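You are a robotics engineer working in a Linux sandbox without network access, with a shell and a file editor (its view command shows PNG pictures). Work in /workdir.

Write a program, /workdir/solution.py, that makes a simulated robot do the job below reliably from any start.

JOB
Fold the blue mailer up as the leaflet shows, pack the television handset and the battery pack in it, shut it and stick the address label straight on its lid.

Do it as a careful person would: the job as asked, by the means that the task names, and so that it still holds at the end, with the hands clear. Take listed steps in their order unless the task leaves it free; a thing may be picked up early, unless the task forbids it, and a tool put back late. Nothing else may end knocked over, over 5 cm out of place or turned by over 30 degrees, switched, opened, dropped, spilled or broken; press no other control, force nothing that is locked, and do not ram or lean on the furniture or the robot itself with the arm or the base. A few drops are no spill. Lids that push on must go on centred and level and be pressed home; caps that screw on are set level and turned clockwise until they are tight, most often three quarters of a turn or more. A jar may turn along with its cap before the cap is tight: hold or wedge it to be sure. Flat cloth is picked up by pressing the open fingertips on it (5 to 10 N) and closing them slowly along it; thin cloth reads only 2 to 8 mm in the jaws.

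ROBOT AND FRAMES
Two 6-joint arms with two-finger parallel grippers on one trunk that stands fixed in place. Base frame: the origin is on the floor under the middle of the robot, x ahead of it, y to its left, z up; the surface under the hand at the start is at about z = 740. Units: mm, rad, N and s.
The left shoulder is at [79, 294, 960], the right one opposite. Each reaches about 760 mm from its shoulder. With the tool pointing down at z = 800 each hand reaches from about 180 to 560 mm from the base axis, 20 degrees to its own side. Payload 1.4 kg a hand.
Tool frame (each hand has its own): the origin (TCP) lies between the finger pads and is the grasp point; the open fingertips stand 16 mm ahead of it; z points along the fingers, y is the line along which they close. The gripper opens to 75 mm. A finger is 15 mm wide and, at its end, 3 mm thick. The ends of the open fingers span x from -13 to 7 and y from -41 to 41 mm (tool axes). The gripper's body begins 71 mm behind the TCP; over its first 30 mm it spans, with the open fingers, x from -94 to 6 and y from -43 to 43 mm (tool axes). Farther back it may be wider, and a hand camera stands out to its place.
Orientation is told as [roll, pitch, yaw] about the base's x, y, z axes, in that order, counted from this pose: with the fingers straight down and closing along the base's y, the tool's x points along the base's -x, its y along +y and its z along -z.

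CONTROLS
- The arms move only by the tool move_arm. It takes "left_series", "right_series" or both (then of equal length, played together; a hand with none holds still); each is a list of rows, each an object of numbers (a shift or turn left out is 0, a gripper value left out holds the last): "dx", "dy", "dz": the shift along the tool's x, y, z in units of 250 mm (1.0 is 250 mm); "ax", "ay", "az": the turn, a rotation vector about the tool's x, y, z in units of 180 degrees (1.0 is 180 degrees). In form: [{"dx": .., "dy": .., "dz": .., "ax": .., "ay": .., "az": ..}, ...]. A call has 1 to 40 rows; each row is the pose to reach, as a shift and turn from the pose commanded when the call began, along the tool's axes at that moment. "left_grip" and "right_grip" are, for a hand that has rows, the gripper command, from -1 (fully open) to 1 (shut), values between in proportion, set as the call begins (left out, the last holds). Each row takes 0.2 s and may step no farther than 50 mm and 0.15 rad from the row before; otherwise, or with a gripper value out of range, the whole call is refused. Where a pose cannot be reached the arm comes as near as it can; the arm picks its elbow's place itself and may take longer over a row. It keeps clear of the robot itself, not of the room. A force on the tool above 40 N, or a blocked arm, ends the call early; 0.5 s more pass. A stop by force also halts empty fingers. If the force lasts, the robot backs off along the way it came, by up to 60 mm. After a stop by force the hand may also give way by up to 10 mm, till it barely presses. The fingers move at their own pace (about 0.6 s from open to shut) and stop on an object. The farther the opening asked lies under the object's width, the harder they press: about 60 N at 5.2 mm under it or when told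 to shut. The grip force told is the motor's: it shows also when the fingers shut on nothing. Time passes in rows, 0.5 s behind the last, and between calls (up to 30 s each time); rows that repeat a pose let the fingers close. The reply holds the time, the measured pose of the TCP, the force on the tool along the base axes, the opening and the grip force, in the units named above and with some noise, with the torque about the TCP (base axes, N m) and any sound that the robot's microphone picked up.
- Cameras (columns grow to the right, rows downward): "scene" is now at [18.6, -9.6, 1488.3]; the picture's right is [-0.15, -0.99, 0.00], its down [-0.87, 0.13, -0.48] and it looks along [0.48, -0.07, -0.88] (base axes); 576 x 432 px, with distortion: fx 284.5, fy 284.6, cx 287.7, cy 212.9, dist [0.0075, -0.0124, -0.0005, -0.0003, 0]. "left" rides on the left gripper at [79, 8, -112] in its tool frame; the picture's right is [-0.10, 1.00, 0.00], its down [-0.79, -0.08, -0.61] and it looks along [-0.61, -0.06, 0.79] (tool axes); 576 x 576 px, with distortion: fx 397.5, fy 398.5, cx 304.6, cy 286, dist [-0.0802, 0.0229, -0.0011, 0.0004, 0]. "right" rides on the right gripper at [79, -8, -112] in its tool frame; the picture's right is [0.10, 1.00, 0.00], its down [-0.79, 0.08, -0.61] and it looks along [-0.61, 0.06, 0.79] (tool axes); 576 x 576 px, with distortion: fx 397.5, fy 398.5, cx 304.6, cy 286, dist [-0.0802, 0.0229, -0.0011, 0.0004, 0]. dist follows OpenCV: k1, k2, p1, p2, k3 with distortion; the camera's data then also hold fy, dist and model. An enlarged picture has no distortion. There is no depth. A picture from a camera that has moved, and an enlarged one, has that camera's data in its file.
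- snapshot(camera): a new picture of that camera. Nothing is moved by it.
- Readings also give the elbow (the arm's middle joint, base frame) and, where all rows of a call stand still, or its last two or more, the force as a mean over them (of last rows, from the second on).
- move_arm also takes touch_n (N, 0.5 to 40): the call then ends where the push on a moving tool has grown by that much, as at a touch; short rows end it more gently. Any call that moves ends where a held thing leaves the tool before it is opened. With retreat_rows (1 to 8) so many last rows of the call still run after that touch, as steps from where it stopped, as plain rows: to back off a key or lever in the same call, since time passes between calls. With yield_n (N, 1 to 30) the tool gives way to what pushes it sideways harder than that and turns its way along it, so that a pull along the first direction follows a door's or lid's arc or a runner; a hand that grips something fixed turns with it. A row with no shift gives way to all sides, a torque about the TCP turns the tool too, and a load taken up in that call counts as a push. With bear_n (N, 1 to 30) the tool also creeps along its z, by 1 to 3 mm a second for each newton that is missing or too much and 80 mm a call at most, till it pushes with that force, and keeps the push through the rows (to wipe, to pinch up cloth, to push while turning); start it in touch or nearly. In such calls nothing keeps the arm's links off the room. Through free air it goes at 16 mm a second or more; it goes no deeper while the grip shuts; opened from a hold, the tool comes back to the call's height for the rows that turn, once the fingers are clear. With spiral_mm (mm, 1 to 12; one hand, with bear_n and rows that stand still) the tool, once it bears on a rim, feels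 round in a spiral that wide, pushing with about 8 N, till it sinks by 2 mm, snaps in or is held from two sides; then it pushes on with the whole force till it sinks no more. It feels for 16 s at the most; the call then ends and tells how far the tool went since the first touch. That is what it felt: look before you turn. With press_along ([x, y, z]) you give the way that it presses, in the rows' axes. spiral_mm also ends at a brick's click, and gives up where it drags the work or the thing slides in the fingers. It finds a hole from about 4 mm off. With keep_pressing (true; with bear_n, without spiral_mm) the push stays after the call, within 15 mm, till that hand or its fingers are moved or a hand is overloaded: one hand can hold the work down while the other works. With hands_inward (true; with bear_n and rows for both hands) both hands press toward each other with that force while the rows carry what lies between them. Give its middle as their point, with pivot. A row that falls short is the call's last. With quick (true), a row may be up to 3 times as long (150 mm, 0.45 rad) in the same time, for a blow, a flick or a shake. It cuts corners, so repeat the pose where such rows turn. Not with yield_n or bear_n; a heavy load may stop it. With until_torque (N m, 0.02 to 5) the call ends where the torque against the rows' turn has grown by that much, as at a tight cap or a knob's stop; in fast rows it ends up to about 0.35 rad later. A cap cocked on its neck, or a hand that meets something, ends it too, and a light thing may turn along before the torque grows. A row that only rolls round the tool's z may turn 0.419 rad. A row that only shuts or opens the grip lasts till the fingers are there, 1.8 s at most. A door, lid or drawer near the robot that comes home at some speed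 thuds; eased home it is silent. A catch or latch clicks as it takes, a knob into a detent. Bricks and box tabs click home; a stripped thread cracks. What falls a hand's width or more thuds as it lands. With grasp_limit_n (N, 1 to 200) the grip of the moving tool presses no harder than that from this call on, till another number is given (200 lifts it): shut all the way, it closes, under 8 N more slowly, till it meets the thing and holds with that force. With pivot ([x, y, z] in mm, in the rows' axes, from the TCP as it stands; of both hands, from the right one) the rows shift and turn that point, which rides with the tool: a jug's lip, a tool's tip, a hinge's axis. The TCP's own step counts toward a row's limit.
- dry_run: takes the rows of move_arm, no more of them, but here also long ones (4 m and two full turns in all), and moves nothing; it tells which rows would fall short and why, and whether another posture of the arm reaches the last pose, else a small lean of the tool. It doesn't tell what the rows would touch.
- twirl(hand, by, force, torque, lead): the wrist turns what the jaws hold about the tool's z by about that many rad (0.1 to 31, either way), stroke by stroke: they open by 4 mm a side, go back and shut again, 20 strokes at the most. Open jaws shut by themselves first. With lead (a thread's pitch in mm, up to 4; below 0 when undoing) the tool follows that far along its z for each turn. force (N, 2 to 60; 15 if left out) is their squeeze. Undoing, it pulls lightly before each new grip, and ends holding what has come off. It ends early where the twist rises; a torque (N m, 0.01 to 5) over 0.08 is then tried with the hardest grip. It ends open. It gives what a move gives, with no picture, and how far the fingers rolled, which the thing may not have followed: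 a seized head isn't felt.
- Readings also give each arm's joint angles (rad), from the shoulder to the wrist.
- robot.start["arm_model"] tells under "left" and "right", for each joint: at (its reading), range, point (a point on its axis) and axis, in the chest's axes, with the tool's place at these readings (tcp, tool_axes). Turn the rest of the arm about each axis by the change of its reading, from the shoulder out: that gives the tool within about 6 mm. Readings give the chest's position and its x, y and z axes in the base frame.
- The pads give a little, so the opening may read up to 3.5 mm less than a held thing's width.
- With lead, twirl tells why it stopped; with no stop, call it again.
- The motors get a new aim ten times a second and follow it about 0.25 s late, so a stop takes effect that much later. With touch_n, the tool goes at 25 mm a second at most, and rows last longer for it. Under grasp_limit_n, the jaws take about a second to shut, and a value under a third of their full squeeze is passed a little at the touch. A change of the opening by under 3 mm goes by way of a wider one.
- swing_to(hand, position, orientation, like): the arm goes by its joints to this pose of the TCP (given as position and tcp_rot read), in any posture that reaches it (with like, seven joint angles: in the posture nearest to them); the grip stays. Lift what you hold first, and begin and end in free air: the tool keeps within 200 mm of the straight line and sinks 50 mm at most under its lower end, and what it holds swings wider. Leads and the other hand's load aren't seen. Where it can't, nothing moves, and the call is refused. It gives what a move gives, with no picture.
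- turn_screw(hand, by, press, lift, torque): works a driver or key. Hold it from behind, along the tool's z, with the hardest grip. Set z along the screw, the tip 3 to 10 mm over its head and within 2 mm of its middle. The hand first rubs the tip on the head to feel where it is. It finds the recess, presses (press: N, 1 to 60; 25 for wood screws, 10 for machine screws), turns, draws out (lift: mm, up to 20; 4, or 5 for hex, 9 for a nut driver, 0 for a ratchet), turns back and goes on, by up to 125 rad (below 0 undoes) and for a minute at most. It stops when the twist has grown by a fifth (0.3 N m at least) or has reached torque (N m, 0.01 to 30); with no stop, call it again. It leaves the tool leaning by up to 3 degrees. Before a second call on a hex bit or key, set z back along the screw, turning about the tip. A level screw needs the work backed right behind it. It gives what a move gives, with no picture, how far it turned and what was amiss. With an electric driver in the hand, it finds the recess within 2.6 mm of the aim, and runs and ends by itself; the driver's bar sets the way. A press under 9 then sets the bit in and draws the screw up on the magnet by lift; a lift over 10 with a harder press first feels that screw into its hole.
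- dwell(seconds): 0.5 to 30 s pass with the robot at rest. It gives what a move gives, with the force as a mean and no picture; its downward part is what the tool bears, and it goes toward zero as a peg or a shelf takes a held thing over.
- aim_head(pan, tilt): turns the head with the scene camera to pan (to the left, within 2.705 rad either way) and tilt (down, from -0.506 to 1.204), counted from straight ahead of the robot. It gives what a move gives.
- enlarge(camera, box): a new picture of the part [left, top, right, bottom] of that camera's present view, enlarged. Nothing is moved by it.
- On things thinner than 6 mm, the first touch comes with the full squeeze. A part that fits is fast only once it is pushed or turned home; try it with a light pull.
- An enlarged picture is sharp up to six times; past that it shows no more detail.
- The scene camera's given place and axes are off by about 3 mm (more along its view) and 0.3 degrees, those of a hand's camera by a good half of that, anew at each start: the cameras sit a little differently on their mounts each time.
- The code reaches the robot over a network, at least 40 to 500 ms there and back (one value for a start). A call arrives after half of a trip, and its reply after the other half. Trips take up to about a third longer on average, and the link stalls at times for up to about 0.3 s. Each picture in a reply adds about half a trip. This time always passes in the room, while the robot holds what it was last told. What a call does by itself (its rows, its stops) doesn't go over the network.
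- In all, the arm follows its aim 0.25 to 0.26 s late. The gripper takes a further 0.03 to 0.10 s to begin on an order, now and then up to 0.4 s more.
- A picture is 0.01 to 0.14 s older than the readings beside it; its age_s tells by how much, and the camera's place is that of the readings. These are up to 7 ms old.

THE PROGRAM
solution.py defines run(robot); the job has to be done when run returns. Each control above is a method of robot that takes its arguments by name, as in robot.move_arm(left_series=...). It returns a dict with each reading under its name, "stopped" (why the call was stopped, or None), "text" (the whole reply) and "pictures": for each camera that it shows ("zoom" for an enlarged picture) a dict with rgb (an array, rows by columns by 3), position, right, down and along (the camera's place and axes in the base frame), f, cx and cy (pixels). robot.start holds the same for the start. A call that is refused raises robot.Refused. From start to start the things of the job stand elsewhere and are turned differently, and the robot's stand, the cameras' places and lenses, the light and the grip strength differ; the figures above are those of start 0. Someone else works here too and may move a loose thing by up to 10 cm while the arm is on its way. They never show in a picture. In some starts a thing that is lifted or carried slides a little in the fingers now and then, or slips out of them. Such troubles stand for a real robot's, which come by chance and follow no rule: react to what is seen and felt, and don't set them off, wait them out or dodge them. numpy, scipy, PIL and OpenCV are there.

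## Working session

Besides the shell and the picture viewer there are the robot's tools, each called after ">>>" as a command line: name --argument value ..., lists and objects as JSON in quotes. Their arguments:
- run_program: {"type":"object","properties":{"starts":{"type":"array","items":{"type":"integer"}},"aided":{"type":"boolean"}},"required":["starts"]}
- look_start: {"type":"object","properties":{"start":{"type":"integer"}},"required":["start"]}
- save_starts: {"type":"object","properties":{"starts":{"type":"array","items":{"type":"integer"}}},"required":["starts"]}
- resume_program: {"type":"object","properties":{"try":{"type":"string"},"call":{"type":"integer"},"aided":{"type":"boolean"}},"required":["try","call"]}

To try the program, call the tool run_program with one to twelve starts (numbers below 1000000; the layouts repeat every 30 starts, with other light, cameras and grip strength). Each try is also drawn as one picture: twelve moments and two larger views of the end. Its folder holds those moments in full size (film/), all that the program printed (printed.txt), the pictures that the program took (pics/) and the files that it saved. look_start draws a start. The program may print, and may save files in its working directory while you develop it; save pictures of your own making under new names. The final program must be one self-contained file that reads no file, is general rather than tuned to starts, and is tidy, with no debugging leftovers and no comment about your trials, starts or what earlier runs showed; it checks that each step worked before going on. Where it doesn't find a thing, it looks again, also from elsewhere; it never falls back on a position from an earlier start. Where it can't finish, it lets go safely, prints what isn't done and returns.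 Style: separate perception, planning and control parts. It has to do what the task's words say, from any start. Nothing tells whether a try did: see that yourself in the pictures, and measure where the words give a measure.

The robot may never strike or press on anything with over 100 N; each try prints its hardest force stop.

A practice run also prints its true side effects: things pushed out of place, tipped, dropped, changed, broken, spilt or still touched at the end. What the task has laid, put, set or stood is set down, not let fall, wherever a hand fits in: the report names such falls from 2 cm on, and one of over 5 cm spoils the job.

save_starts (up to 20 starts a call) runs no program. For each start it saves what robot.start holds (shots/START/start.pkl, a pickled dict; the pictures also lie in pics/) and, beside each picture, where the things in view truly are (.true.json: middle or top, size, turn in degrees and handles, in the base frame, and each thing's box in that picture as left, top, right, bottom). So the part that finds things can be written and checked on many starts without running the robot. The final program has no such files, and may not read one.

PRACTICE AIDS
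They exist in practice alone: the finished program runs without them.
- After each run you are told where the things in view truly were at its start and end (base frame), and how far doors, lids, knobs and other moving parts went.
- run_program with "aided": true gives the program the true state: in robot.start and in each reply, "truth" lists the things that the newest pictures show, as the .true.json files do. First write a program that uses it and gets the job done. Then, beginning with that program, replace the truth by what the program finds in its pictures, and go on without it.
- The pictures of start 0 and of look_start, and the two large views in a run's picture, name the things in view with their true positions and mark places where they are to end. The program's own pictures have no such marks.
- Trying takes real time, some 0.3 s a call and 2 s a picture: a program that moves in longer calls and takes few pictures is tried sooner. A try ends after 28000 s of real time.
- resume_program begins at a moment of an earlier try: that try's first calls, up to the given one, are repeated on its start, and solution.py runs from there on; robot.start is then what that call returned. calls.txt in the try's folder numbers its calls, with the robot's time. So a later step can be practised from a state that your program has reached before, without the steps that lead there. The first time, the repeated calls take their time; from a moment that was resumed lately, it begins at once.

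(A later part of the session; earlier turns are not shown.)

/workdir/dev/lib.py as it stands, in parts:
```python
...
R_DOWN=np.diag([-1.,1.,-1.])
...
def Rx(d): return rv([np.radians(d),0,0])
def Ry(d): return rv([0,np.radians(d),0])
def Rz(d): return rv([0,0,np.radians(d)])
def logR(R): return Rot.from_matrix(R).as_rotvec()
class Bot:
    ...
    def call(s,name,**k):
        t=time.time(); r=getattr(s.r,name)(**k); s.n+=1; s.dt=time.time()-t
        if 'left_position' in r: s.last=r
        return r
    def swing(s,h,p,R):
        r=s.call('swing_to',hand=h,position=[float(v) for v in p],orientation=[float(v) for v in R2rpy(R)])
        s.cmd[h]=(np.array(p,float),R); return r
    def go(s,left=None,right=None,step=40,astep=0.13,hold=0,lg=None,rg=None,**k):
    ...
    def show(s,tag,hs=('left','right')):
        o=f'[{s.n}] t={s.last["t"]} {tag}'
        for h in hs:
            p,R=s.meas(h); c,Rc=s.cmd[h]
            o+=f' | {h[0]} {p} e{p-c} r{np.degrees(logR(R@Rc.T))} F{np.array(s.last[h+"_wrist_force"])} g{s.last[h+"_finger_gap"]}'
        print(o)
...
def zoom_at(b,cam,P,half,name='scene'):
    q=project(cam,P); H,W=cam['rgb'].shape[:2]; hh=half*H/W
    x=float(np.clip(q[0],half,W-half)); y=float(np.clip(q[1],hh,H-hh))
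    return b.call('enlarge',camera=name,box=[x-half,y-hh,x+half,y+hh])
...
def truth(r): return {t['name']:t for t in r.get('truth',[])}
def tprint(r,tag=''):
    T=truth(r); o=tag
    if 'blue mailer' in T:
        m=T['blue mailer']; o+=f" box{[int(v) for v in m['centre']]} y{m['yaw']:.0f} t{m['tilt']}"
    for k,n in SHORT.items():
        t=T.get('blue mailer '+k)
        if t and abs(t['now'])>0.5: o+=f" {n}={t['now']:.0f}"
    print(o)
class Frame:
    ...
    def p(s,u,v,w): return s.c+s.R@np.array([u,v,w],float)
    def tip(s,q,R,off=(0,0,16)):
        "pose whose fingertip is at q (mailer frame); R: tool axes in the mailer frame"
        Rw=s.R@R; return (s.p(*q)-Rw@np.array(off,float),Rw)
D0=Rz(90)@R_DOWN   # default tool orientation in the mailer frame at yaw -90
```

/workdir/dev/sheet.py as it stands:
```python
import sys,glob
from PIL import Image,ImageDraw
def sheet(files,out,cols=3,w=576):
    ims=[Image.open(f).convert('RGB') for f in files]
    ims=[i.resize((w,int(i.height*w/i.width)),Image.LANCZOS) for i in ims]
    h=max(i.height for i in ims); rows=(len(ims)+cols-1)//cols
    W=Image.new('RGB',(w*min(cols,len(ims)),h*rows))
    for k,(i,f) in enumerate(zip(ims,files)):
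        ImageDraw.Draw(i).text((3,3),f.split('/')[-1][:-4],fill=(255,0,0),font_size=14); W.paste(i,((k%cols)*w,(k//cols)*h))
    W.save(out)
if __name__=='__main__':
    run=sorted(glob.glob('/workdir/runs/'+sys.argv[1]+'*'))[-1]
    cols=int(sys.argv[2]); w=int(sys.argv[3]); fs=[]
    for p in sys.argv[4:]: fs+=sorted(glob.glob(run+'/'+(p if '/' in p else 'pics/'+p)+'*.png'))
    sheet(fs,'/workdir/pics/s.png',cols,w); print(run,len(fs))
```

>>> run_program --starts '[7]' --aided true

```text
start 7: the program ran to its end; ended at 38 s after 32 calls; force stops 0; side effects: order is still touched; picture: runs/005_start7/film.png
truly, at the start (base frame, mm): blue mailer middle [387.0, -64.0, 741.0], turned -100.0 degrees; television handset middle [358.0, 300.0, 749.0], turned 136.0 degrees; blue mailer inside top [391.0, -65.0, 743.0], turned -100.0 degrees; battery pack middle [279.0, 124.0, 748.0], turned 176.0 degrees; address label middle [358.0, -464.0, 815.0], turned -115.0 degrees; blue mailer right front ear middle [285.0, -167.0, 741.0], turned to -0.0 degrees (shut 90.0, open 0.0); blue mailer right outer wall middle [365.0, -191.0, 741.0], turned to -0.0 degrees (shut 90.0, open 0.0); blue mailer front wall middle [304.0, -50.0, 741.0], turned to 0.0 degrees (shut 90.0, open 0.0); blue mailer right wall top middle [359.0, -225.0, 741.0], turned to 0.0 degrees (shut 90.0, open 0.0); blue mailer right inner wall middle [353.0, -257.0, 741.0], turned to 0.0 degrees (shut 90.0, open 0.0); blue mailer right back ear middle [448.0, -196.0, 741.0], turned to 0.0 degrees (shut 90.0, open 0.0); blue mailer left front ear middle [326.0, 67.0, 741.0], turned to -0.0 degrees (shut 90.0, open 0.0); blue mailer back wall middle [470.0, -79.0, 741.0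], turned to -0.0 degrees (shut 90.0, open 0.0); blue mailer left outer wall middle [409.0, 63.0, 741.0], turned to -0.0 degrees (shut 90.0, open 0.0); blue mailer left wall top middle [415.0, 96.0, 741.0], turned to 0.0 degrees (shut 90.0, open 0.0); blue mailer left inner wall middle [421.0, 129.0, 741.0], turned to 0.0 degrees (shut 90.0, open 0.0)
truly, at the end (base frame, mm): blue mailer middle [388.0, -65.0, 741.0], turned -100.0 degrees; television handset middle [358.0, 300.0, 749.0], turned 136.0 degrees; blue mailer inside top [392.0, -66.0, 743.0], turned -100.0 degrees; battery pack middle [279.0, 124.0, 748.0], turned 176.0 degrees; address label middle [358.0, -464.0, 815.0], turned -115.0 degrees; blue mailer right inner wall middle [354.0, -258.0, 743.0], turned to 1.0 degrees (shut 90.0, open 0.0); blue mailer left outer wall middle [410.0, 62.0, 742.0], turned to 0.0 degrees (shut 90.0, open 0.0); blue mailer back wall middle [471.0, -80.0, 741.0], turned to 0.0 degrees (shut 90.0, open 0.0); blue mailer front wall middle [305.0, -51.0, 742.0], turned to 0.1 degrees (shut 90.0, open 0.0); blue mailer right wall top middle [359.0, -226.0, 742.0], turned to 0.8 degrees (shut 90.0, open 0.0); blue mailer left back ear middle [490.0, 37.0, 742.0], turned to 0.0 degrees (shut 90.0, open 0.0); blue mailer left front ear middle [327.0, 66.0, 742.0], turned to 0.0 degrees (shut 90.0, open 0.0); blue mailer left wall top middle [416.0, 95.0, 742.0], turned to -0.0 degrees (shut 90.0, open 0.0); blue mailer right outer wall middle [365.0, -192.0, 741.0], turned to -0.0 degrees (shut 90.0, open 0.0); blue mailer left inner wall middle [422.0, 128.0, 742.0], turned to -0.0 degrees (shut 90.0, open 0.0); blue mailer right back ear middle [449.0, -197.0, 742.0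], turned to 0.0 degrees (shut 90.0, open 0.0)
truly, parts that move: blue mailer right front ear turns from 90 (shut) to 0 (open) degrees: -0 at the start, -0 to -0 on the way, -0 at the end; blue mailer right outer wall turns from 90 (shut) to 0 (open) degrees: -0 at the start, -0 to 5.4 on the way, -0 at the end; blue mailer front wall turns from 90 (shut) to 0 (open) degrees: 0 at the start, 0 to 0.1 on the way, 0.1 at the end; blue mailer right wall top turns from 90 (shut) to 0 (open) degrees: 0 at the start, 0 to 3.7 on the way, 0.8 at the end; blue mailer right inner wall turns from 90 (shut) to 0 (open) degrees: 0 at the start, 0 to 3.3 on the way, 1 at the end; blue mailer right back ear turns from 90 (shut) to 0 (open) degrees: 0 at the start, 0 to 0 on the way, 0 at the end; blue mailer left front ear turns from 90 (shut) to 0 (open) degrees: -0 at the start, -0 to -0 on the way, 0 at the end; blue mailer back wall turns from 90 (shut) to 0 (open) degrees: -0 at the start, -0 to -0 on the way, 0 at the end
[6] t=8.4 closed vert down | r [ 350.3 -299.2  755.3] e[ 4.6 -0.8  4.3] r[-0.1 -0.8 -0. ] F[-0.5 -0.6  2.2] g0.0
[7] t=10.0 push | r [ 350.6 -286.2  755.4] e[ -0.5 -18.3   2.4] r[-3.9 -0.4  0.2] F[-2.1 -5.9  1.1] g0.0
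[9] t=12.3 lift | r [ 350.2 -285.2  773. ] e[ -0.9 -17.3  -5. ] r[-3.9  0.   0.2] F[-0.1 -3.8 -1.4] g0.0
closed vert box[387, -65, 741] y-100 t0 Ro=4 Rt=4 Ri=3
[13] t=15.8 open 8 down | r [ 355.8 -266.1  759.4] e[ 4.1 -2.1  3.3] r[-0.4 -0.9  0.3] F[-0.3 -0.9  3.9] g75.0
[14] t=17.4 push | r [ 354.4 -248.8  758.1] e[ -2.7 -15.3   0. ] r[-2.8 -0.3  0.5] F[-2.9 -4.8  1.7] g75.0
[16] t=19.7 lift | r [ 354.4 -247.5  776.7] e[ -2.7 -14.   -6.4] r[-3.   0.3  0.6] F[-0.2 -3.8 -2.3] g75.0
open 8 box[388, -65, 741] y-100 t0 Ro=5 Rt=4 Ri=3
[20] t=23.2 open 20 down | r [ 353.8 -270.7  767.3] e[ 3.  -1.6  4.4] r[-0.4 -0.7  0. ] F[-0.7 -0.1  1.6] g75.0
[21] t=24.8 push | r [ 355.6 -260.8  764.6] e[ -0.6 -22.3  -0.3] r[-4.7  0.  -0.7] F[-0.3 -6.4  5. ] g75.0
[23] t=27.1 lift | r [ 355.  -253.7  781.6] e[ -1.2 -15.2  -8.3] r[-3.6 -0.2 -0.1] F[ 0.6 -2.2 -3.1] g75.0
open 20 box[388, -65, 741] y-100 t0 Ro=5 Rt=3 Ri=3
[27] t=32.8 edge down | r [ 347.3 -305.6  757. ] e[ 2.8 -0.7  5.4] r[ 0.2 -0.6 -0.2] F[-0.7 -2.1  4.9] g0.1
[28] t=34.4 push | r [ 348.8 -286.3  757.3] e[ -1.1 -12.    3.7] r[-2.8  0.1 -0.2] F[-2.1 -2.9  2.4] g0.1
[30] t=36.7 lift | r [ 348.3 -285.1  772.7] e[ -1.6 -10.8  -5.9] r[-2.5  0.3 -0.5] F[ 0.4 -3.2 -2.9] g0.1
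edge box[388, -65, 741] y-100 t0 Ro=5 Rt=3 Ri=2
```

```bash
cd /workdir; python3 dev/sheet.py 005 4 400 '*zoom'
```

```text
/workdir/runs/005_start7 8
```

View /workdir/pics/s.png

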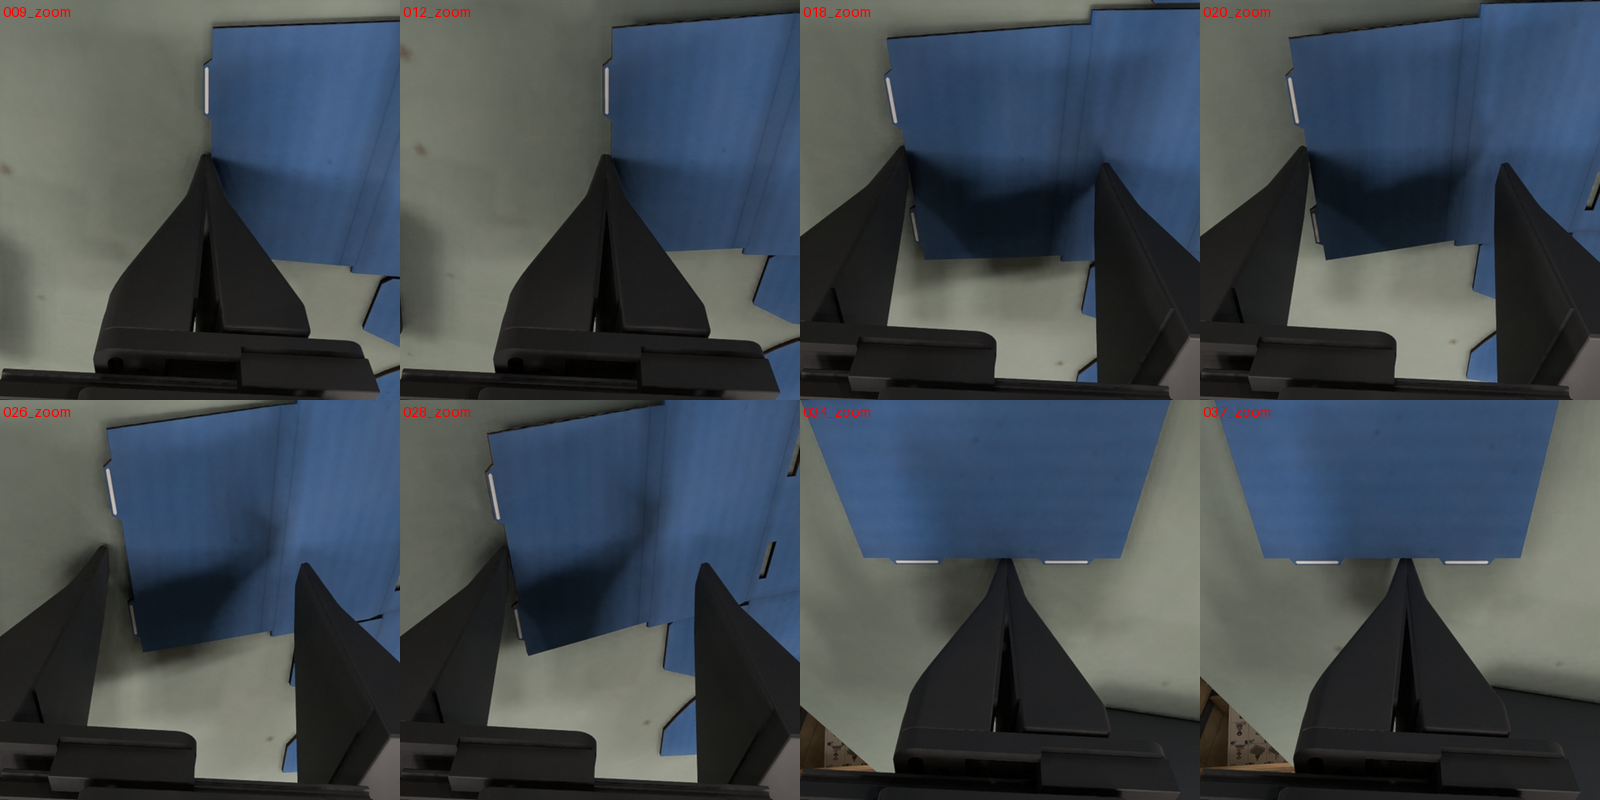

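```bash
cd /workdir; cat > dev/e4.py <<'EOF'
def run(robot):
    b=Bot(robot); m=truth(robot.start)['blue mailer']; M=Frame(m['centre'],m['yaw'])
    cam=robot.start['pictures']['scene']
    def look(tag):
        r=zoom_at(b,cam,M.p(0,-20,30),70); tprint(r,tag+' F'+str(np.array(b.last['right_wrist_force'])))
    RL=Ry(-30)@D0; RR=Ry(25)@Rz(90)@D0
    b.swing('right',*M.tip((40,-130,160),RR)); b.swing('left',*M.tip((-70,35,150),RL))
    b.go(left=M.tip((-70,35,20),RL),lg=1,rg=1,hold=2)
    b.go(left=M.tip((-70,35,-30),RL),hold=2)
    P=lambda v,w:M.tip((45,v,w),RR,(8,0,16))
    A=lambda a,r:P(-54-r*np.cos(np.radians(a)),r*np.sin(np.radians(a)))
    RR=Rz(90)@D0
    b.go(right=P(-128,30),hold=1)
    b.go(right=P(-128,-5),step=20,hold=1)
    b.go(right=P(-98,-3),step=8,hold=1); b.show('push')
    b.go(right=[A(a,42) for a in range(0,51,10)],step=10,hold=1); look('50')
    b.go(right=[A(a,42) for a in range(50,81,10)],step=10,hold=1); look('80')
    b.go(right=A(10,80),step=20,hold=1); look('rel')
    b.call('dwell',seconds=20); look('rel 20s')
    for top in(110,140,170):
        b.go(right=[A(a,45) for a in range(20,top+1,10)],step=15,hold=1); look(f'{top}')
        b.go(right=[A(a,45) for a in range(top,19,-10)],step=15,hold=1); look('rel')
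    b.call('dwell',seconds=30); look('rel 30s')
    b.go(right=[A(a,45) for a in range(20,171,10)],step=15,hold=1); b.call('dwell',seconds=20); look('held')
    b.go(right=[A(a,45) for a in range(170,19,-10)],step=15,hold=1); look('rel')
    b.call('dwell',seconds=30); look('rel 30s')
EOF
cat dev/lib.py dev/e4.py > solution.py
```

```text
(no output)
```

>>> run_program --starts '[2]' --aided true

```text
start 2: the program ran to its end; ended at 148 s after 36 calls; force stops 0; side effects: order is still touched; picture: runs/006_start2/film.png
truly, at the start (base frame, mm): blue mailer middle [455.0, -18.0, 741.0], turned -78.0 degrees; television handset middle [390.0, 417.0, 749.0], turned -121.0 degrees; blue mailer inside top [459.0, -17.0, 743.0], turned -78.0 degrees; battery pack middle [581.0, 280.0, 748.0], turned 14.0 degrees; address label middle [475.0, -355.0, 815.0], turned -59.0 degrees; blue mailer front wall middle [373.0, -36.0, 741.0], turned to 0.0 degrees (shut 90.0, open 0.0); blue mailer right front ear middle [399.0, -152.0, 741.0], turned to -0.0 degrees (shut 90.0, open 0.0); blue mailer right outer wall middle [483.0, -144.0, 741.0], turned to -0.0 degrees (shut 90.0, open 0.0); blue mailer left front ear middle [349.0, 80.0, 741.0], turned to -0.0 degrees (shut 90.0, open 0.0); blue mailer right wall top middle [490.0, -177.0, 741.0], turned to 0.0 degrees (shut 90.0, open 0.0); blue mailer left inner wall middle [414.0, 174.0, 741.0], turned to 0.0 degrees (shut 90.0, open 0.0); blue mailer left wall top middle [421.0, 141.0, 741.0], turned to 0.0 degrees (shut 90.0, open 0.0); blue mailer left outer wall middle [428.0, 108.0, 741.0], turned to -0.0 degrees (shut 90.0, open 0.0); blue mailer right inner wall middle [497.0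, -210.0, 741.0], turned to 0.0 degrees (shut 90.0, open 0.0); blue mailer back wall middle [538.0, 0.0, 741.0], turned to -0.0 degrees (shut 90.0, open 0.0); blue mailer right back ear middle [562.0, -116.0, 741.0], turned to 0.0 degrees (shut 90.0, open 0.0)
truly, at the end (base frame, mm): blue mailer middle [466.0, -24.0, 741.0], turned -74.0 degrees; television handset middle [390.0, 417.0, 749.0], turned -121.0 degrees; blue mailer inside top [470.0, -23.0, 743.0], turned -74.0 degrees; battery pack middle [581.0, 280.0, 748.0], turned 14.0 degrees; blue mailer front wall middle [385.0, -47.0, 742.0], turned to 1.2 degrees (shut 90.0, open 0.0); blue mailer left back ear middle [514.0, 113.0, 742.0], turned to 0.0 degrees (shut 90.0, open 0.0); blue mailer left outer wall middle [431.0, 100.0, 742.0], turned to 0.0 degrees (shut 90.0, open 0.0); blue mailer back wall middle [548.0, -1.0, 741.0], turned to 0.0 degrees (shut 90.0, open 0.0); blue mailer left wall top middle [422.0, 133.0, 742.0], turned to -0.0 degrees (shut 90.0, open 0.0); blue mailer right front ear middle [419.0, -161.0, 742.0], turned to -0.0 degrees (shut 90.0, open 0.0); blue mailer left inner wall middle [413.0, 165.0, 742.0], turned to -0.0 degrees (shut 90.0, open 0.0); blue mailer left front ear middle [354.0, 67.0, 742.0], turned to -0.0 degrees (shut 90.0, open 0.0); blue mailer left lid wing middle [598.0, 127.0, 742.0], turned to 0.0 degrees (shut 90.0, open 0.0); blue mailer lid middle [628.0, 21.0, 742.0], turned to -0.0 degrees (shut 90.0, open 0.0); blue mailer right outer wall middle [502.0, -148.0, 742.0], turned to -0.0 degrees (shut 90.0, open 0.0); blue mailer right wall top middle [511.0, -181.0, 742.0], turned to -0.0 degrees (shut 90.0, open 0.0)
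truly, parts that move: blue mailer front wall turns from 90 (shut) to 0 (open) degrees: 0 at the start, 0 to 1.3 on the way, 1.2 at the end; blue mailer right front ear turns from 90 (shut) to 0 (open) degrees: -0 at the start, -0 to -0 on the way, -0 at the end; blue mailer right outer wall turns from 90 (shut) to 0 (open) degrees: -0 at the start, -0 to -0 on the way, -0 at the end; blue mailer left front ear turns from 90 (shut) to 0 (open) degrees: -0 at the start, -0 to -0 on the way, -0 at the end; blue mailer right wall top turns from 90 (shut) to 0 (open) degrees: 0 at the start, 0 to 0 on the way, -0 at the end; blue mailer left inner wall turns from 90 (shut) to 0 (open) degrees: 0 at the start, 0 to 0 on the way, -0 at the end; blue mailer left wall top turns from 90 (shut) to 0 (open) degrees: 0 at the start, 0 to 0 on the way, -0 at the end; blue mailer left outer wall turns from 90 (shut) to 0 (open) degrees: -0 at the start, -0 to -0 on the way, 0 at the end
[7] t=10.1 push | l [481.1  57.5 749.5] e[ 8.1 -8.1 25.6] r[-2.8 -1.6 -0.6] F[-3.4  1.5  6.9] g0.2 | r [352.4 -83.2 753.4] e[-14.4  -8.6   0.4] r[-1.8  2.4 -0.6] F[-5.9 -3.4  1.6] g0.2
50 F[-1.3  0.4 -0.8] box[466, -23, 741] y-74 t0 F=1
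80 F[-3.3 -1.4  0.5] box[466, -23, 741] y-74 t0 F=1
rel F[ 3.4  2.3 -1.4] box[466, -23, 741] y-74 t0 F=1
rel 20s F[ 2.2  1.7 -0.1] box[466, -24, 741] y-74 t0 F=1
110 F[-3.  -2.6  0.3] box[466, -24, 741] y-74 t0 F=1
rel F[ 3.9  1.6 -1.5] box[466, -24, 741] y-74 t0 F=1
140 F[-5.2 -3.6  0.3] box[466, -24, 741] y-74 t0 F=1
rel F[ 3.1  1.4 -0.1] box[466, -24, 741] y-74 t0 F=1
170 F[-4.  -3.   1.3] box[466, -24, 741] y-74 t0 F=1
rel F[2.4 2.2 0.1] box[466, -24, 741] y-74 t0 F=1
rel 30s F[ 0.9  0.2 -0.3] box[466, -24, 741] y-74 t0 F=1
held F[-3.5 -1.2  0. ] box[466, -24, 741] y-74 t0 F=1
rel F[ 3.2  0.8 -0.1] box[466, -24, 741] y-74 t0 F=1
rel 30s F[ 1.   0.2 -0.4] box[466, -24, 741] y-74 t0 F=1
```

```bash
cd /workdir; python3 dev/sheet.py 006 4 400 '*zoom'
```

```text
/workdir/runs/006_start2 14
```

View /workdir/pics/s.png

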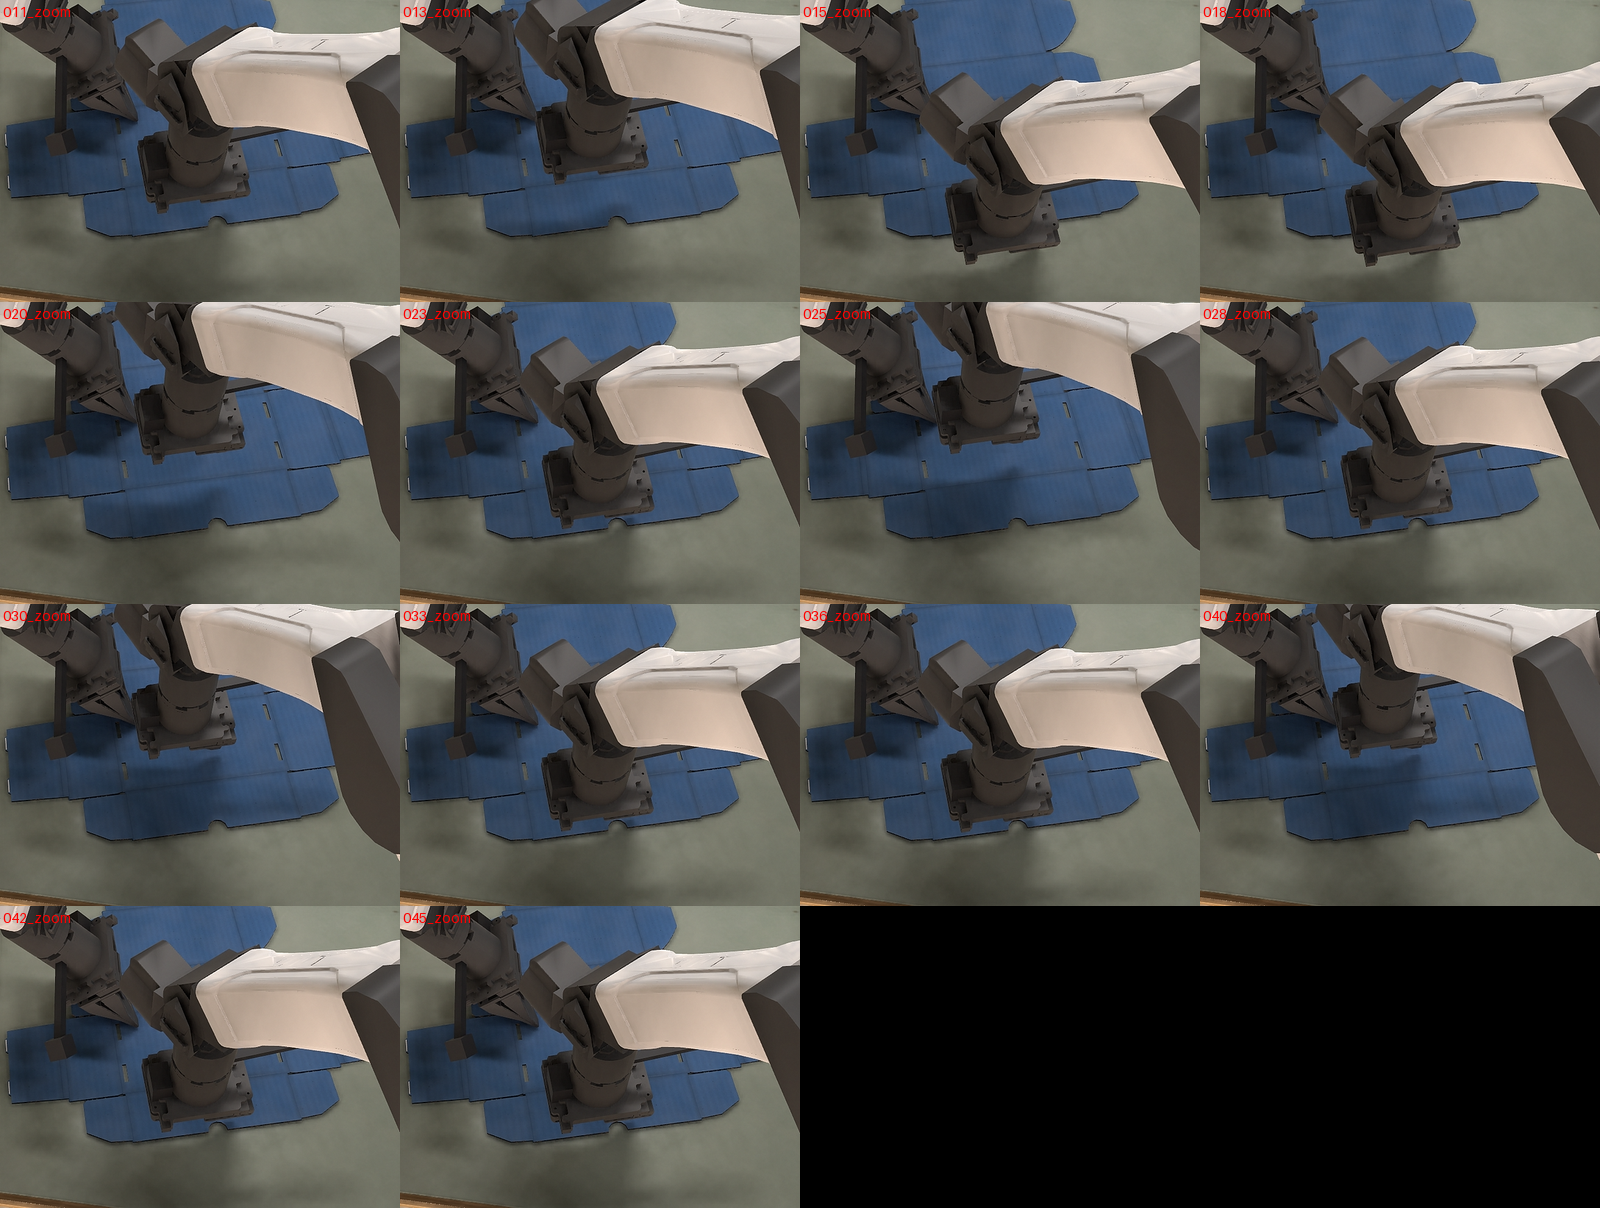

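```bash
cd /workdir; cat > dev/e4.py <<'EOF'
def run(robot):
    b=Bot(robot); m=truth(robot.start)['blue mailer']; M=Frame(m['centre'],m['yaw'])
    cam=robot.start['pictures']['scene']
    def look(tag):
        r=b.call('snapshot',camera='right'); tprint(r,tag+' F'+str(np.array(b.last['right_wrist_force'])))
    RL=Ry(-40)@D0; RR=Rz(90)@D0
    b.swing('right',*M.tip((40,-130,160),RR)); b.swing('left',*M.tip((-20,35,150),RL))
    b.go(left=M.tip((-20,35,20),RL),lg=1,rg=1,hold=2)
    b.go(left=M.tip((-20,35,-60),RL),hold=2)
    P=lambda v,w:M.tip((45,v,w),RR,(8,0,16))
    A=lambda a,r:P(-54-r*np.cos(np.radians(a)),r*np.sin(np.radians(a)))
    b.go(right=P(-128,30),hold=1)
    b.go(right=P(-128,-5),step=20,hold=1)
    b.go(right=P(-92,-3),step=8,hold=1); b.show('push'); look('0')
    b.go(right=P(-92,18),step=5,hold=1); b.show('lift'); look('0')
    b.go(right=[P(-85,26),P(-75,32),P(-65,36)],step=10,hold=1); look('50')
    b.go(right=[A(a,42) for a in range(70,81,10)],step=10,hold=1); look('80')
    b.go(right=A(10,80),step=20,hold=1); look('rel')
    b.call('dwell',seconds=20); look('rel 20s')
    for top in(110,140,170):
        b.go(right=[A(a,45) for a in range(20,top+1,10)],step=15,hold=1); look(f'{top}')
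        b.go(right=[A(a,45) for a in range(top,19,-10)],step=15,hold=1); look('rel')
    b.call('dwell',seconds=30); look('rel 30s')
    b.go(right=[A(a,45) for a in range(20,171,10)],step=15,hold=1); b.call('dwell',seconds=20); look('held')
    b.go(right=[A(a,45) for a in range(170,19,-10)],step=15,hold=1); look('rel')
    b.call('dwell',seconds=30); look('rel 30s')
EOF
cat dev/lib.py dev/e4.py > solution.py
```

```text
(no output)
```

>>> run_program --starts '[2]' --aided true

```text
start 2: the program ran to its end; ended at 149 s after 39 calls; force stops 0; side effects: order is still touched; picture: runs/007_start2/film.png
truly, at the start (base frame, mm): blue mailer middle [455.0, -18.0, 741.0], turned -78.0 degrees; television handset middle [390.0, 417.0, 749.0], turned -121.0 degrees; blue mailer inside top [459.0, -17.0, 743.0], turned -78.0 degrees; battery pack middle [581.0, 280.0, 748.0], turned 14.0 degrees; address label middle [475.0, -355.0, 815.0], turned -59.0 degrees; blue mailer front wall middle [373.0, -36.0, 741.0], turned to 0.0 degrees (shut 90.0, open 0.0); blue mailer right front ear middle [399.0, -152.0, 741.0], turned to -0.0 degrees (shut 90.0, open 0.0); blue mailer right outer wall middle [483.0, -144.0, 741.0], turned to -0.0 degrees (shut 90.0, open 0.0); blue mailer left front ear middle [349.0, 80.0, 741.0], turned to -0.0 degrees (shut 90.0, open 0.0); blue mailer right wall top middle [490.0, -177.0, 741.0], turned to 0.0 degrees (shut 90.0, open 0.0); blue mailer left inner wall middle [414.0, 174.0, 741.0], turned to 0.0 degrees (shut 90.0, open 0.0); blue mailer left wall top middle [421.0, 141.0, 741.0], turned to 0.0 degrees (shut 90.0, open 0.0); blue mailer left outer wall middle [428.0, 108.0, 741.0],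 turned to -0.0 degrees (shut 90.0, open 0.0); blue mailer right inner wall middle [497.0, -210.0, 741.0], turned to 0.0 degrees (shut 90.0, open 0.0); blue mailer back wall middle [538.0, 0.0, 741.0], turned to -0.0 degrees (shut 90.0, open 0.0); blue mailer right back ear middle [562.0, -116.0, 741.0], turned to 0.0 degrees (shut 90.0, open 0.0)
truly, at the end (base frame, mm): blue mailer middle [467.0, -24.0, 741.0], turned -74.0 degrees; television handset middle [390.0, 417.0, 749.0], turned -121.0 degrees; blue mailer inside top [471.0, -23.0, 743.0], turned -74.0 degrees; battery pack middle [581.0, 280.0, 748.0], turned 14.0 degrees; blue mailer front wall middle [386.0, -47.0, 742.0], turned to 0.2 degrees (shut 90.0, open 0.0); blue mailer back wall middle [549.0, -1.0, 741.0], turned to 0.0 degrees (shut 90.0, open 0.0); blue mailer left back ear middle [514.0, 113.0, 742.0], turned to 0.0 degrees (shut 90.0, open 0.0); blue mailer right front ear middle [420.0, -161.0, 742.0], turned to -0.0 degrees (shut 90.0, open 0.0); blue mailer lid middle [628.0, 22.0, 742.0], turned to 0.1 degrees (shut 90.0, open 0.0); blue mailer left outer wall middle [432.0, 100.0, 742.0], turned to 0.3 degrees (shut 90.0, open 0.0); blue mailer left front ear middle [355.0, 67.0, 742.0], turned to -0.0 degrees (shut 90.0, open 0.0); blue mailer right back ear middle [580.0, -115.0, 742.0], turned to 0.0 degrees (shut 90.0, open 0.0); blue mailer left lid wing middle [598.0, 127.0, 742.0], turned to 0.0 degrees (shut 90.0, open 0.0); blue mailer right outer wall middle [503.0, -148.0, 742.0], turned to 0.3 degrees (shut 90.0, open 0.0); blue mailer left wall top middle [422.0, 132.0, 742.0], turned to -0.0 degrees (shut 90.0, open 0.0); blue mailer right lid wing middle [659.0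, -83.0, 742.0], turned to 0.0 degrees (shut 90.0, open 0.0)
truly, parts that move: blue mailer front wall turns from 90 (shut) to 0 (open) degrees: 0 at the start, 0 to 6.4 on the way, 0.2 at the end; blue mailer right front ear turns from 90 (shut) to 0 (open) degrees: -0 at the start, -0 to -0 on the way, -0 at the end; blue mailer right outer wall turns from 90 (shut) to 0 (open) degrees: -0 at the start, -0 to 1.1 on the way, 0.3 at the end; blue mailer left front ear turns from 90 (shut) to 0 (open) degrees: -0 at the start, -0 to -0 on the way, -0 at the end; blue mailer right wall top turns from 90 (shut) to 0 (open) degrees: 0 at the start, 0 to 0 on the way, -0 at the end; blue mailer left inner wall turns from 90 (shut) to 0 (open) degrees: 0 at the start, 0 to 0 on the way, 0 at the end; blue mailer left wall top turns from 90 (shut) to 0 (open) degrees: 0 at the start, 0 to 0 on the way, -0 at the end; blue mailer left outer wall turns from 90 (shut) to 0 (open) degrees: -0 at the start, -0 to 1 on the way, 0.3 at the end
[7] t=10.2 push | l [507.6   0.4 744.4] e[ 24.7 -18.5  52.1] r[-7.6 -4.9 -1.2] F[-3.9  2.2 10. ] g0.0 | r [348.6 -80.  754.1] e[-24.1  -6.7   1.1] r[-1.7  4.2 -0.7] F[-6.7 -2.2  2.1] g0.1
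0 F[-6.7 -2.2  2.1] box[460, -21, 742] y-77 t0
[9] t=12.1 lift | l [508.3   0.3 744.8] e[ 25.4 -18.6  52.5] r[-7.6 -5.1 -1.1] F[-4.3  2.9 11.4] g0.0 | r [350.3 -81.  761.2] e[-22.4  -7.7 -12.8] r[-2.   4.5 -0.5] F[-2.4  0.1 -2.9] g0.1
0 F[-2.4  0.1 -2.9] box[461, -21, 743] y-77 t1 F=3 B=1
50 F[-8.8 -5.1 -0.4] box[467, -23, 750] y-74 t9 F=6 B=9 Lo=1 Ro=1
80 F[-8.1 -4.1 -1.1] box[468, -23, 751] y-74 t10 F=6 B=10 Lo=1 Ro=1
rel F[ 3.7  1.9 -0.3] box[467, -24, 741] y-74 t0
rel 20s F[ 2.1  1.1 -1.3] box[467, -24, 741] y-74 t0
110 F[-4.5 -2.3 -0.4] box[467, -24, 741] y-74 t0
rel F[ 2.8  1.9 -0.8] box[467, -24, 741] y-74 t0
140 F[-5.  -2.8  1.1] box[467, -24, 741] y-74 t0
rel F[2.2 0.8 0.7] box[467, -24, 741] y-74 t0
170 F[-4.9 -2.6  0.3] box[467, -24, 741] y-74 t0
rel F[2.7 1.2 0.2] box[467, -24, 741] y-74 t0
rel 30s F[ 1.4  1.4 -0.4] box[467, -24, 741] y-74 t0
held F[-2.7 -1.   0.7] box[467, -24, 741] y-74 t0
rel F[ 1.7  1.7 -0.6] box[467, -24, 741] y-74 t0
rel 30s F[ 2.   2.  -0.4] box[467, -24, 741] y-74 t0
```

```bash
cd /workdir; python3 dev/sheet.py 007 6 280 '0[1-9]*right'
```

```text
/workdir/runs/007_start2 15
```

View /workdir/pics/s.png

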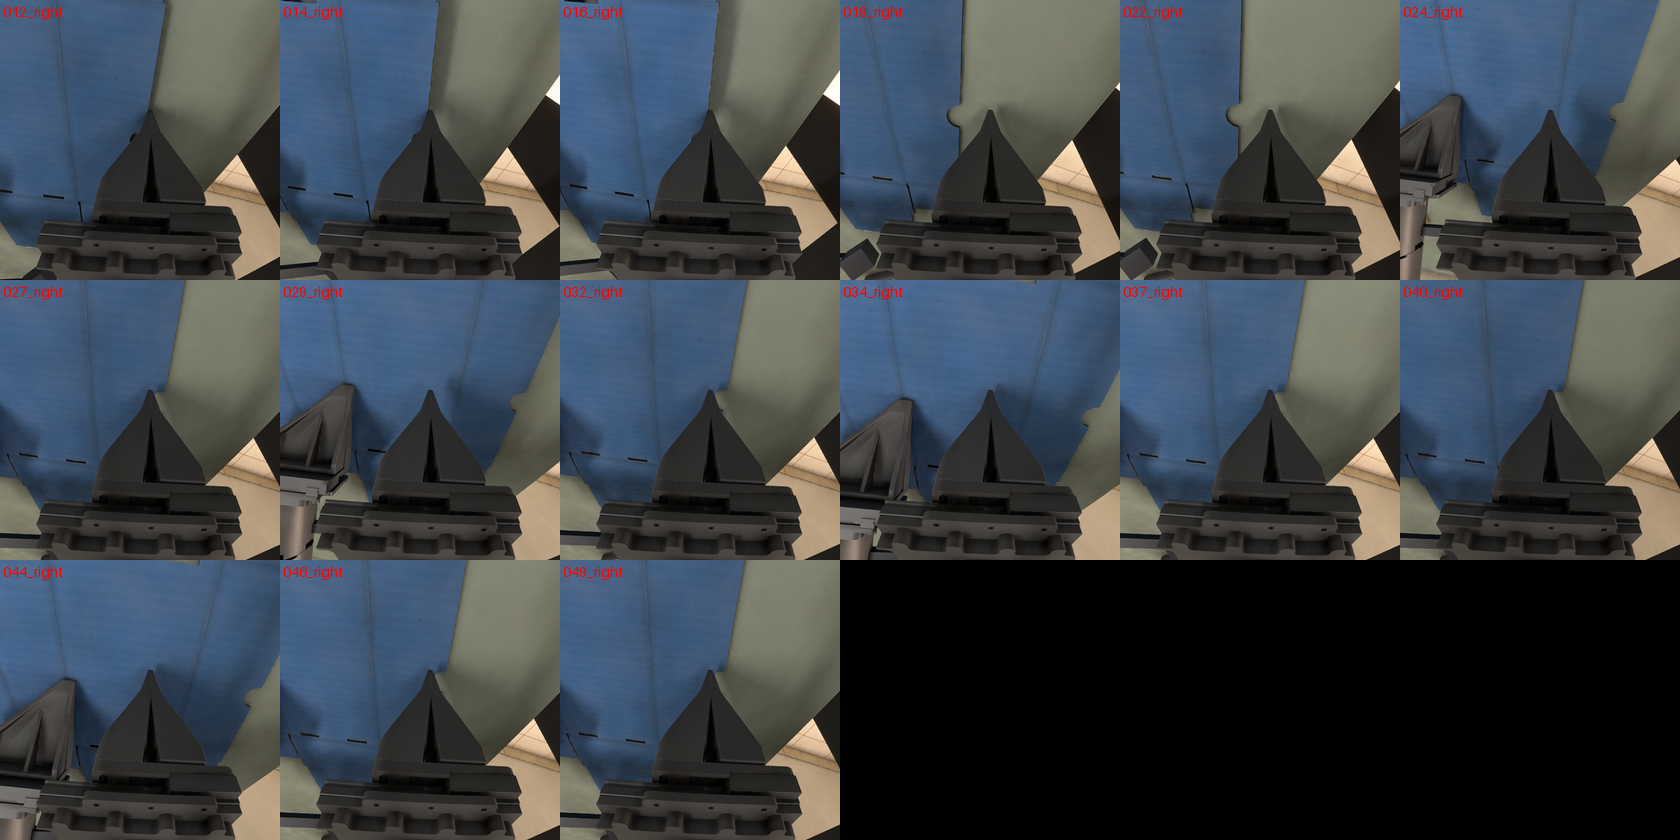

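```bash
cd /workdir; cat > dev/kin.py <<'EOF'
class Arm:
    "product-of-exponentials model from robot.start['arm_model']"
    def __init__(s,model,chest=(0,0,960.)):
        k=[0,1,3,4,5,6]; s.k=k
        s.q0=np.array(model['at'])[k]; s.lim=np.array(model['range'])[k]
        s.pt=np.array(model['point'])[k]+chest; s.ax=np.array(model['axis'])[k]; s.ax/=np.linalg.norm(s.ax,axis=1)[:,None]
        s.p0=np.array(model['tcp'])+chest; U,_,V=np.linalg.svd(np.array(model['tool_axes']).T); s.R0=U@V
    def chain(s,q):
        R=np.eye(3); t=np.zeros(3); P=[];A=[]
        for pt,ax,d in zip(s.pt,s.ax,q-s.q0):
            P.append(R@pt+t); A.append(R@ax)
            K=np.array([[0,-ax[2],ax[1]],[ax[2],0,-ax[0]],[-ax[1],ax[0],0]]); Q=np.eye(3)+np.sin(d)*K+(1-np.cos(d))*K@K
            t=t+R@(pt-Q@pt); R=R@Q
        return R@s.p0+t,R@s.R0,np.array(P),np.array(A)
    def fk(s,q): return s.chain(q)[:2]
    def jac(s,q,off=(0,0,0)):
        p,R,P,A=s.chain(q); return np.vstack([np.cross(A,p+R@np.array(off,float)-P).T,A.T])
    def ik(s,p,R,q=None):
        q=np.array(s.q0 if q is None else q,float); W=np.array([1,1,1,200,200,200.])
        for _ in range(60):
            p1,R1,P,A=s.chain(q); e=np.r_[p-p1,logR(R@R1.T)]*W
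            if np.abs(e).max()<0.02: break
            J=np.vstack([np.cross(A,p1-P).T,A.T])*W[:,None]
            d=np.linalg.solve(J.T@J+25*np.eye(6),J.T@e); q=np.clip(q+d*min(1,0.5/np.abs(d).max()),s.lim[:,0],s.lim[:,1])
        return q,np.abs(e).max()
EOF
cat > dev/e5.py <<'EOF'
def run(robot):
    b=Bot(robot); m=truth(robot.start)['blue mailer']; M=Frame(m['centre'],m['yaw'])
    rng=np.random.default_rng(int(m['centre'][0])); log=[]
    arms={h:Arm(robot.start['arm_model'][h]) for h in('left','right')}
    def rec(h,tag,pic=False):
        r=b.call('snapshot',camera=h) if pic else b.last
        log.append(dict(h=h,tag=tag,cmd=b.cmd[h],r={k:v for k,v in r.items() if k!='text'}))
    b.swing('left',[250,330,1000],R_DOWN); b.swing('right',[250,-330,1000],R_DOWN)
    c=M.p(0,30,0)
    for h,sg in(('right',-1),('left',1)):
        n=0
        while n<16:
            R=Rx(-sg*rng.uniform(-15,45))@Ry(rng.uniform(-25,20))@Rz(-sg*rng.uniform(-40,110))@R_DOWN
            p=c+[rng.uniform(-90,90),sg*rng.uniform(-30,130),rng.uniform(70,150)]
            q,e=arms[h].ik(p,R)
            if e>0.1 or (q-arms[h].lim[:,0]).min()<0.1 or (arms[h].lim[:,1]-q).min()<0.1: continue
            b.go(**{h:(p,R)},hold=2); rec(h,'free',True); n+=1
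        for R in(R_DOWN,Rx(-sg*30)@R_DOWN):
            p=M.p(-sg*30,0,0)
            b.go(**{h:(p+[0,0,60],R)},**{h[0]+'g':1},hold=2); rec(h,'free',True)
            q,e=arms[h].ik(p+[0,0,17],R)
            J=arms[h].jac(q,(0,0,16)); K=np.array([80,80,80,10,10,10.])*1000
            for F in(0,5,10,20,5):
                b.go(**{h:arms[h].fk(q+J.T@np.array([0,0,-F,0,0,0])/K)},hold=3); rec(h,f'press{F}',True); b.show(f'F{F}',[h])
            b.go(**{h:(p+[0,0,60],R)})
        b.swing(h,[250,sg*330,1000],R_DOWN)
    pickle.dump(dict(log=log,model=robot.start['arm_model'],m=m),open('log.pkl','wb'))
EOF
cat dev/lib.py dev/kin.py dev/e5.py > solution.py
```

```text
(no output)
```

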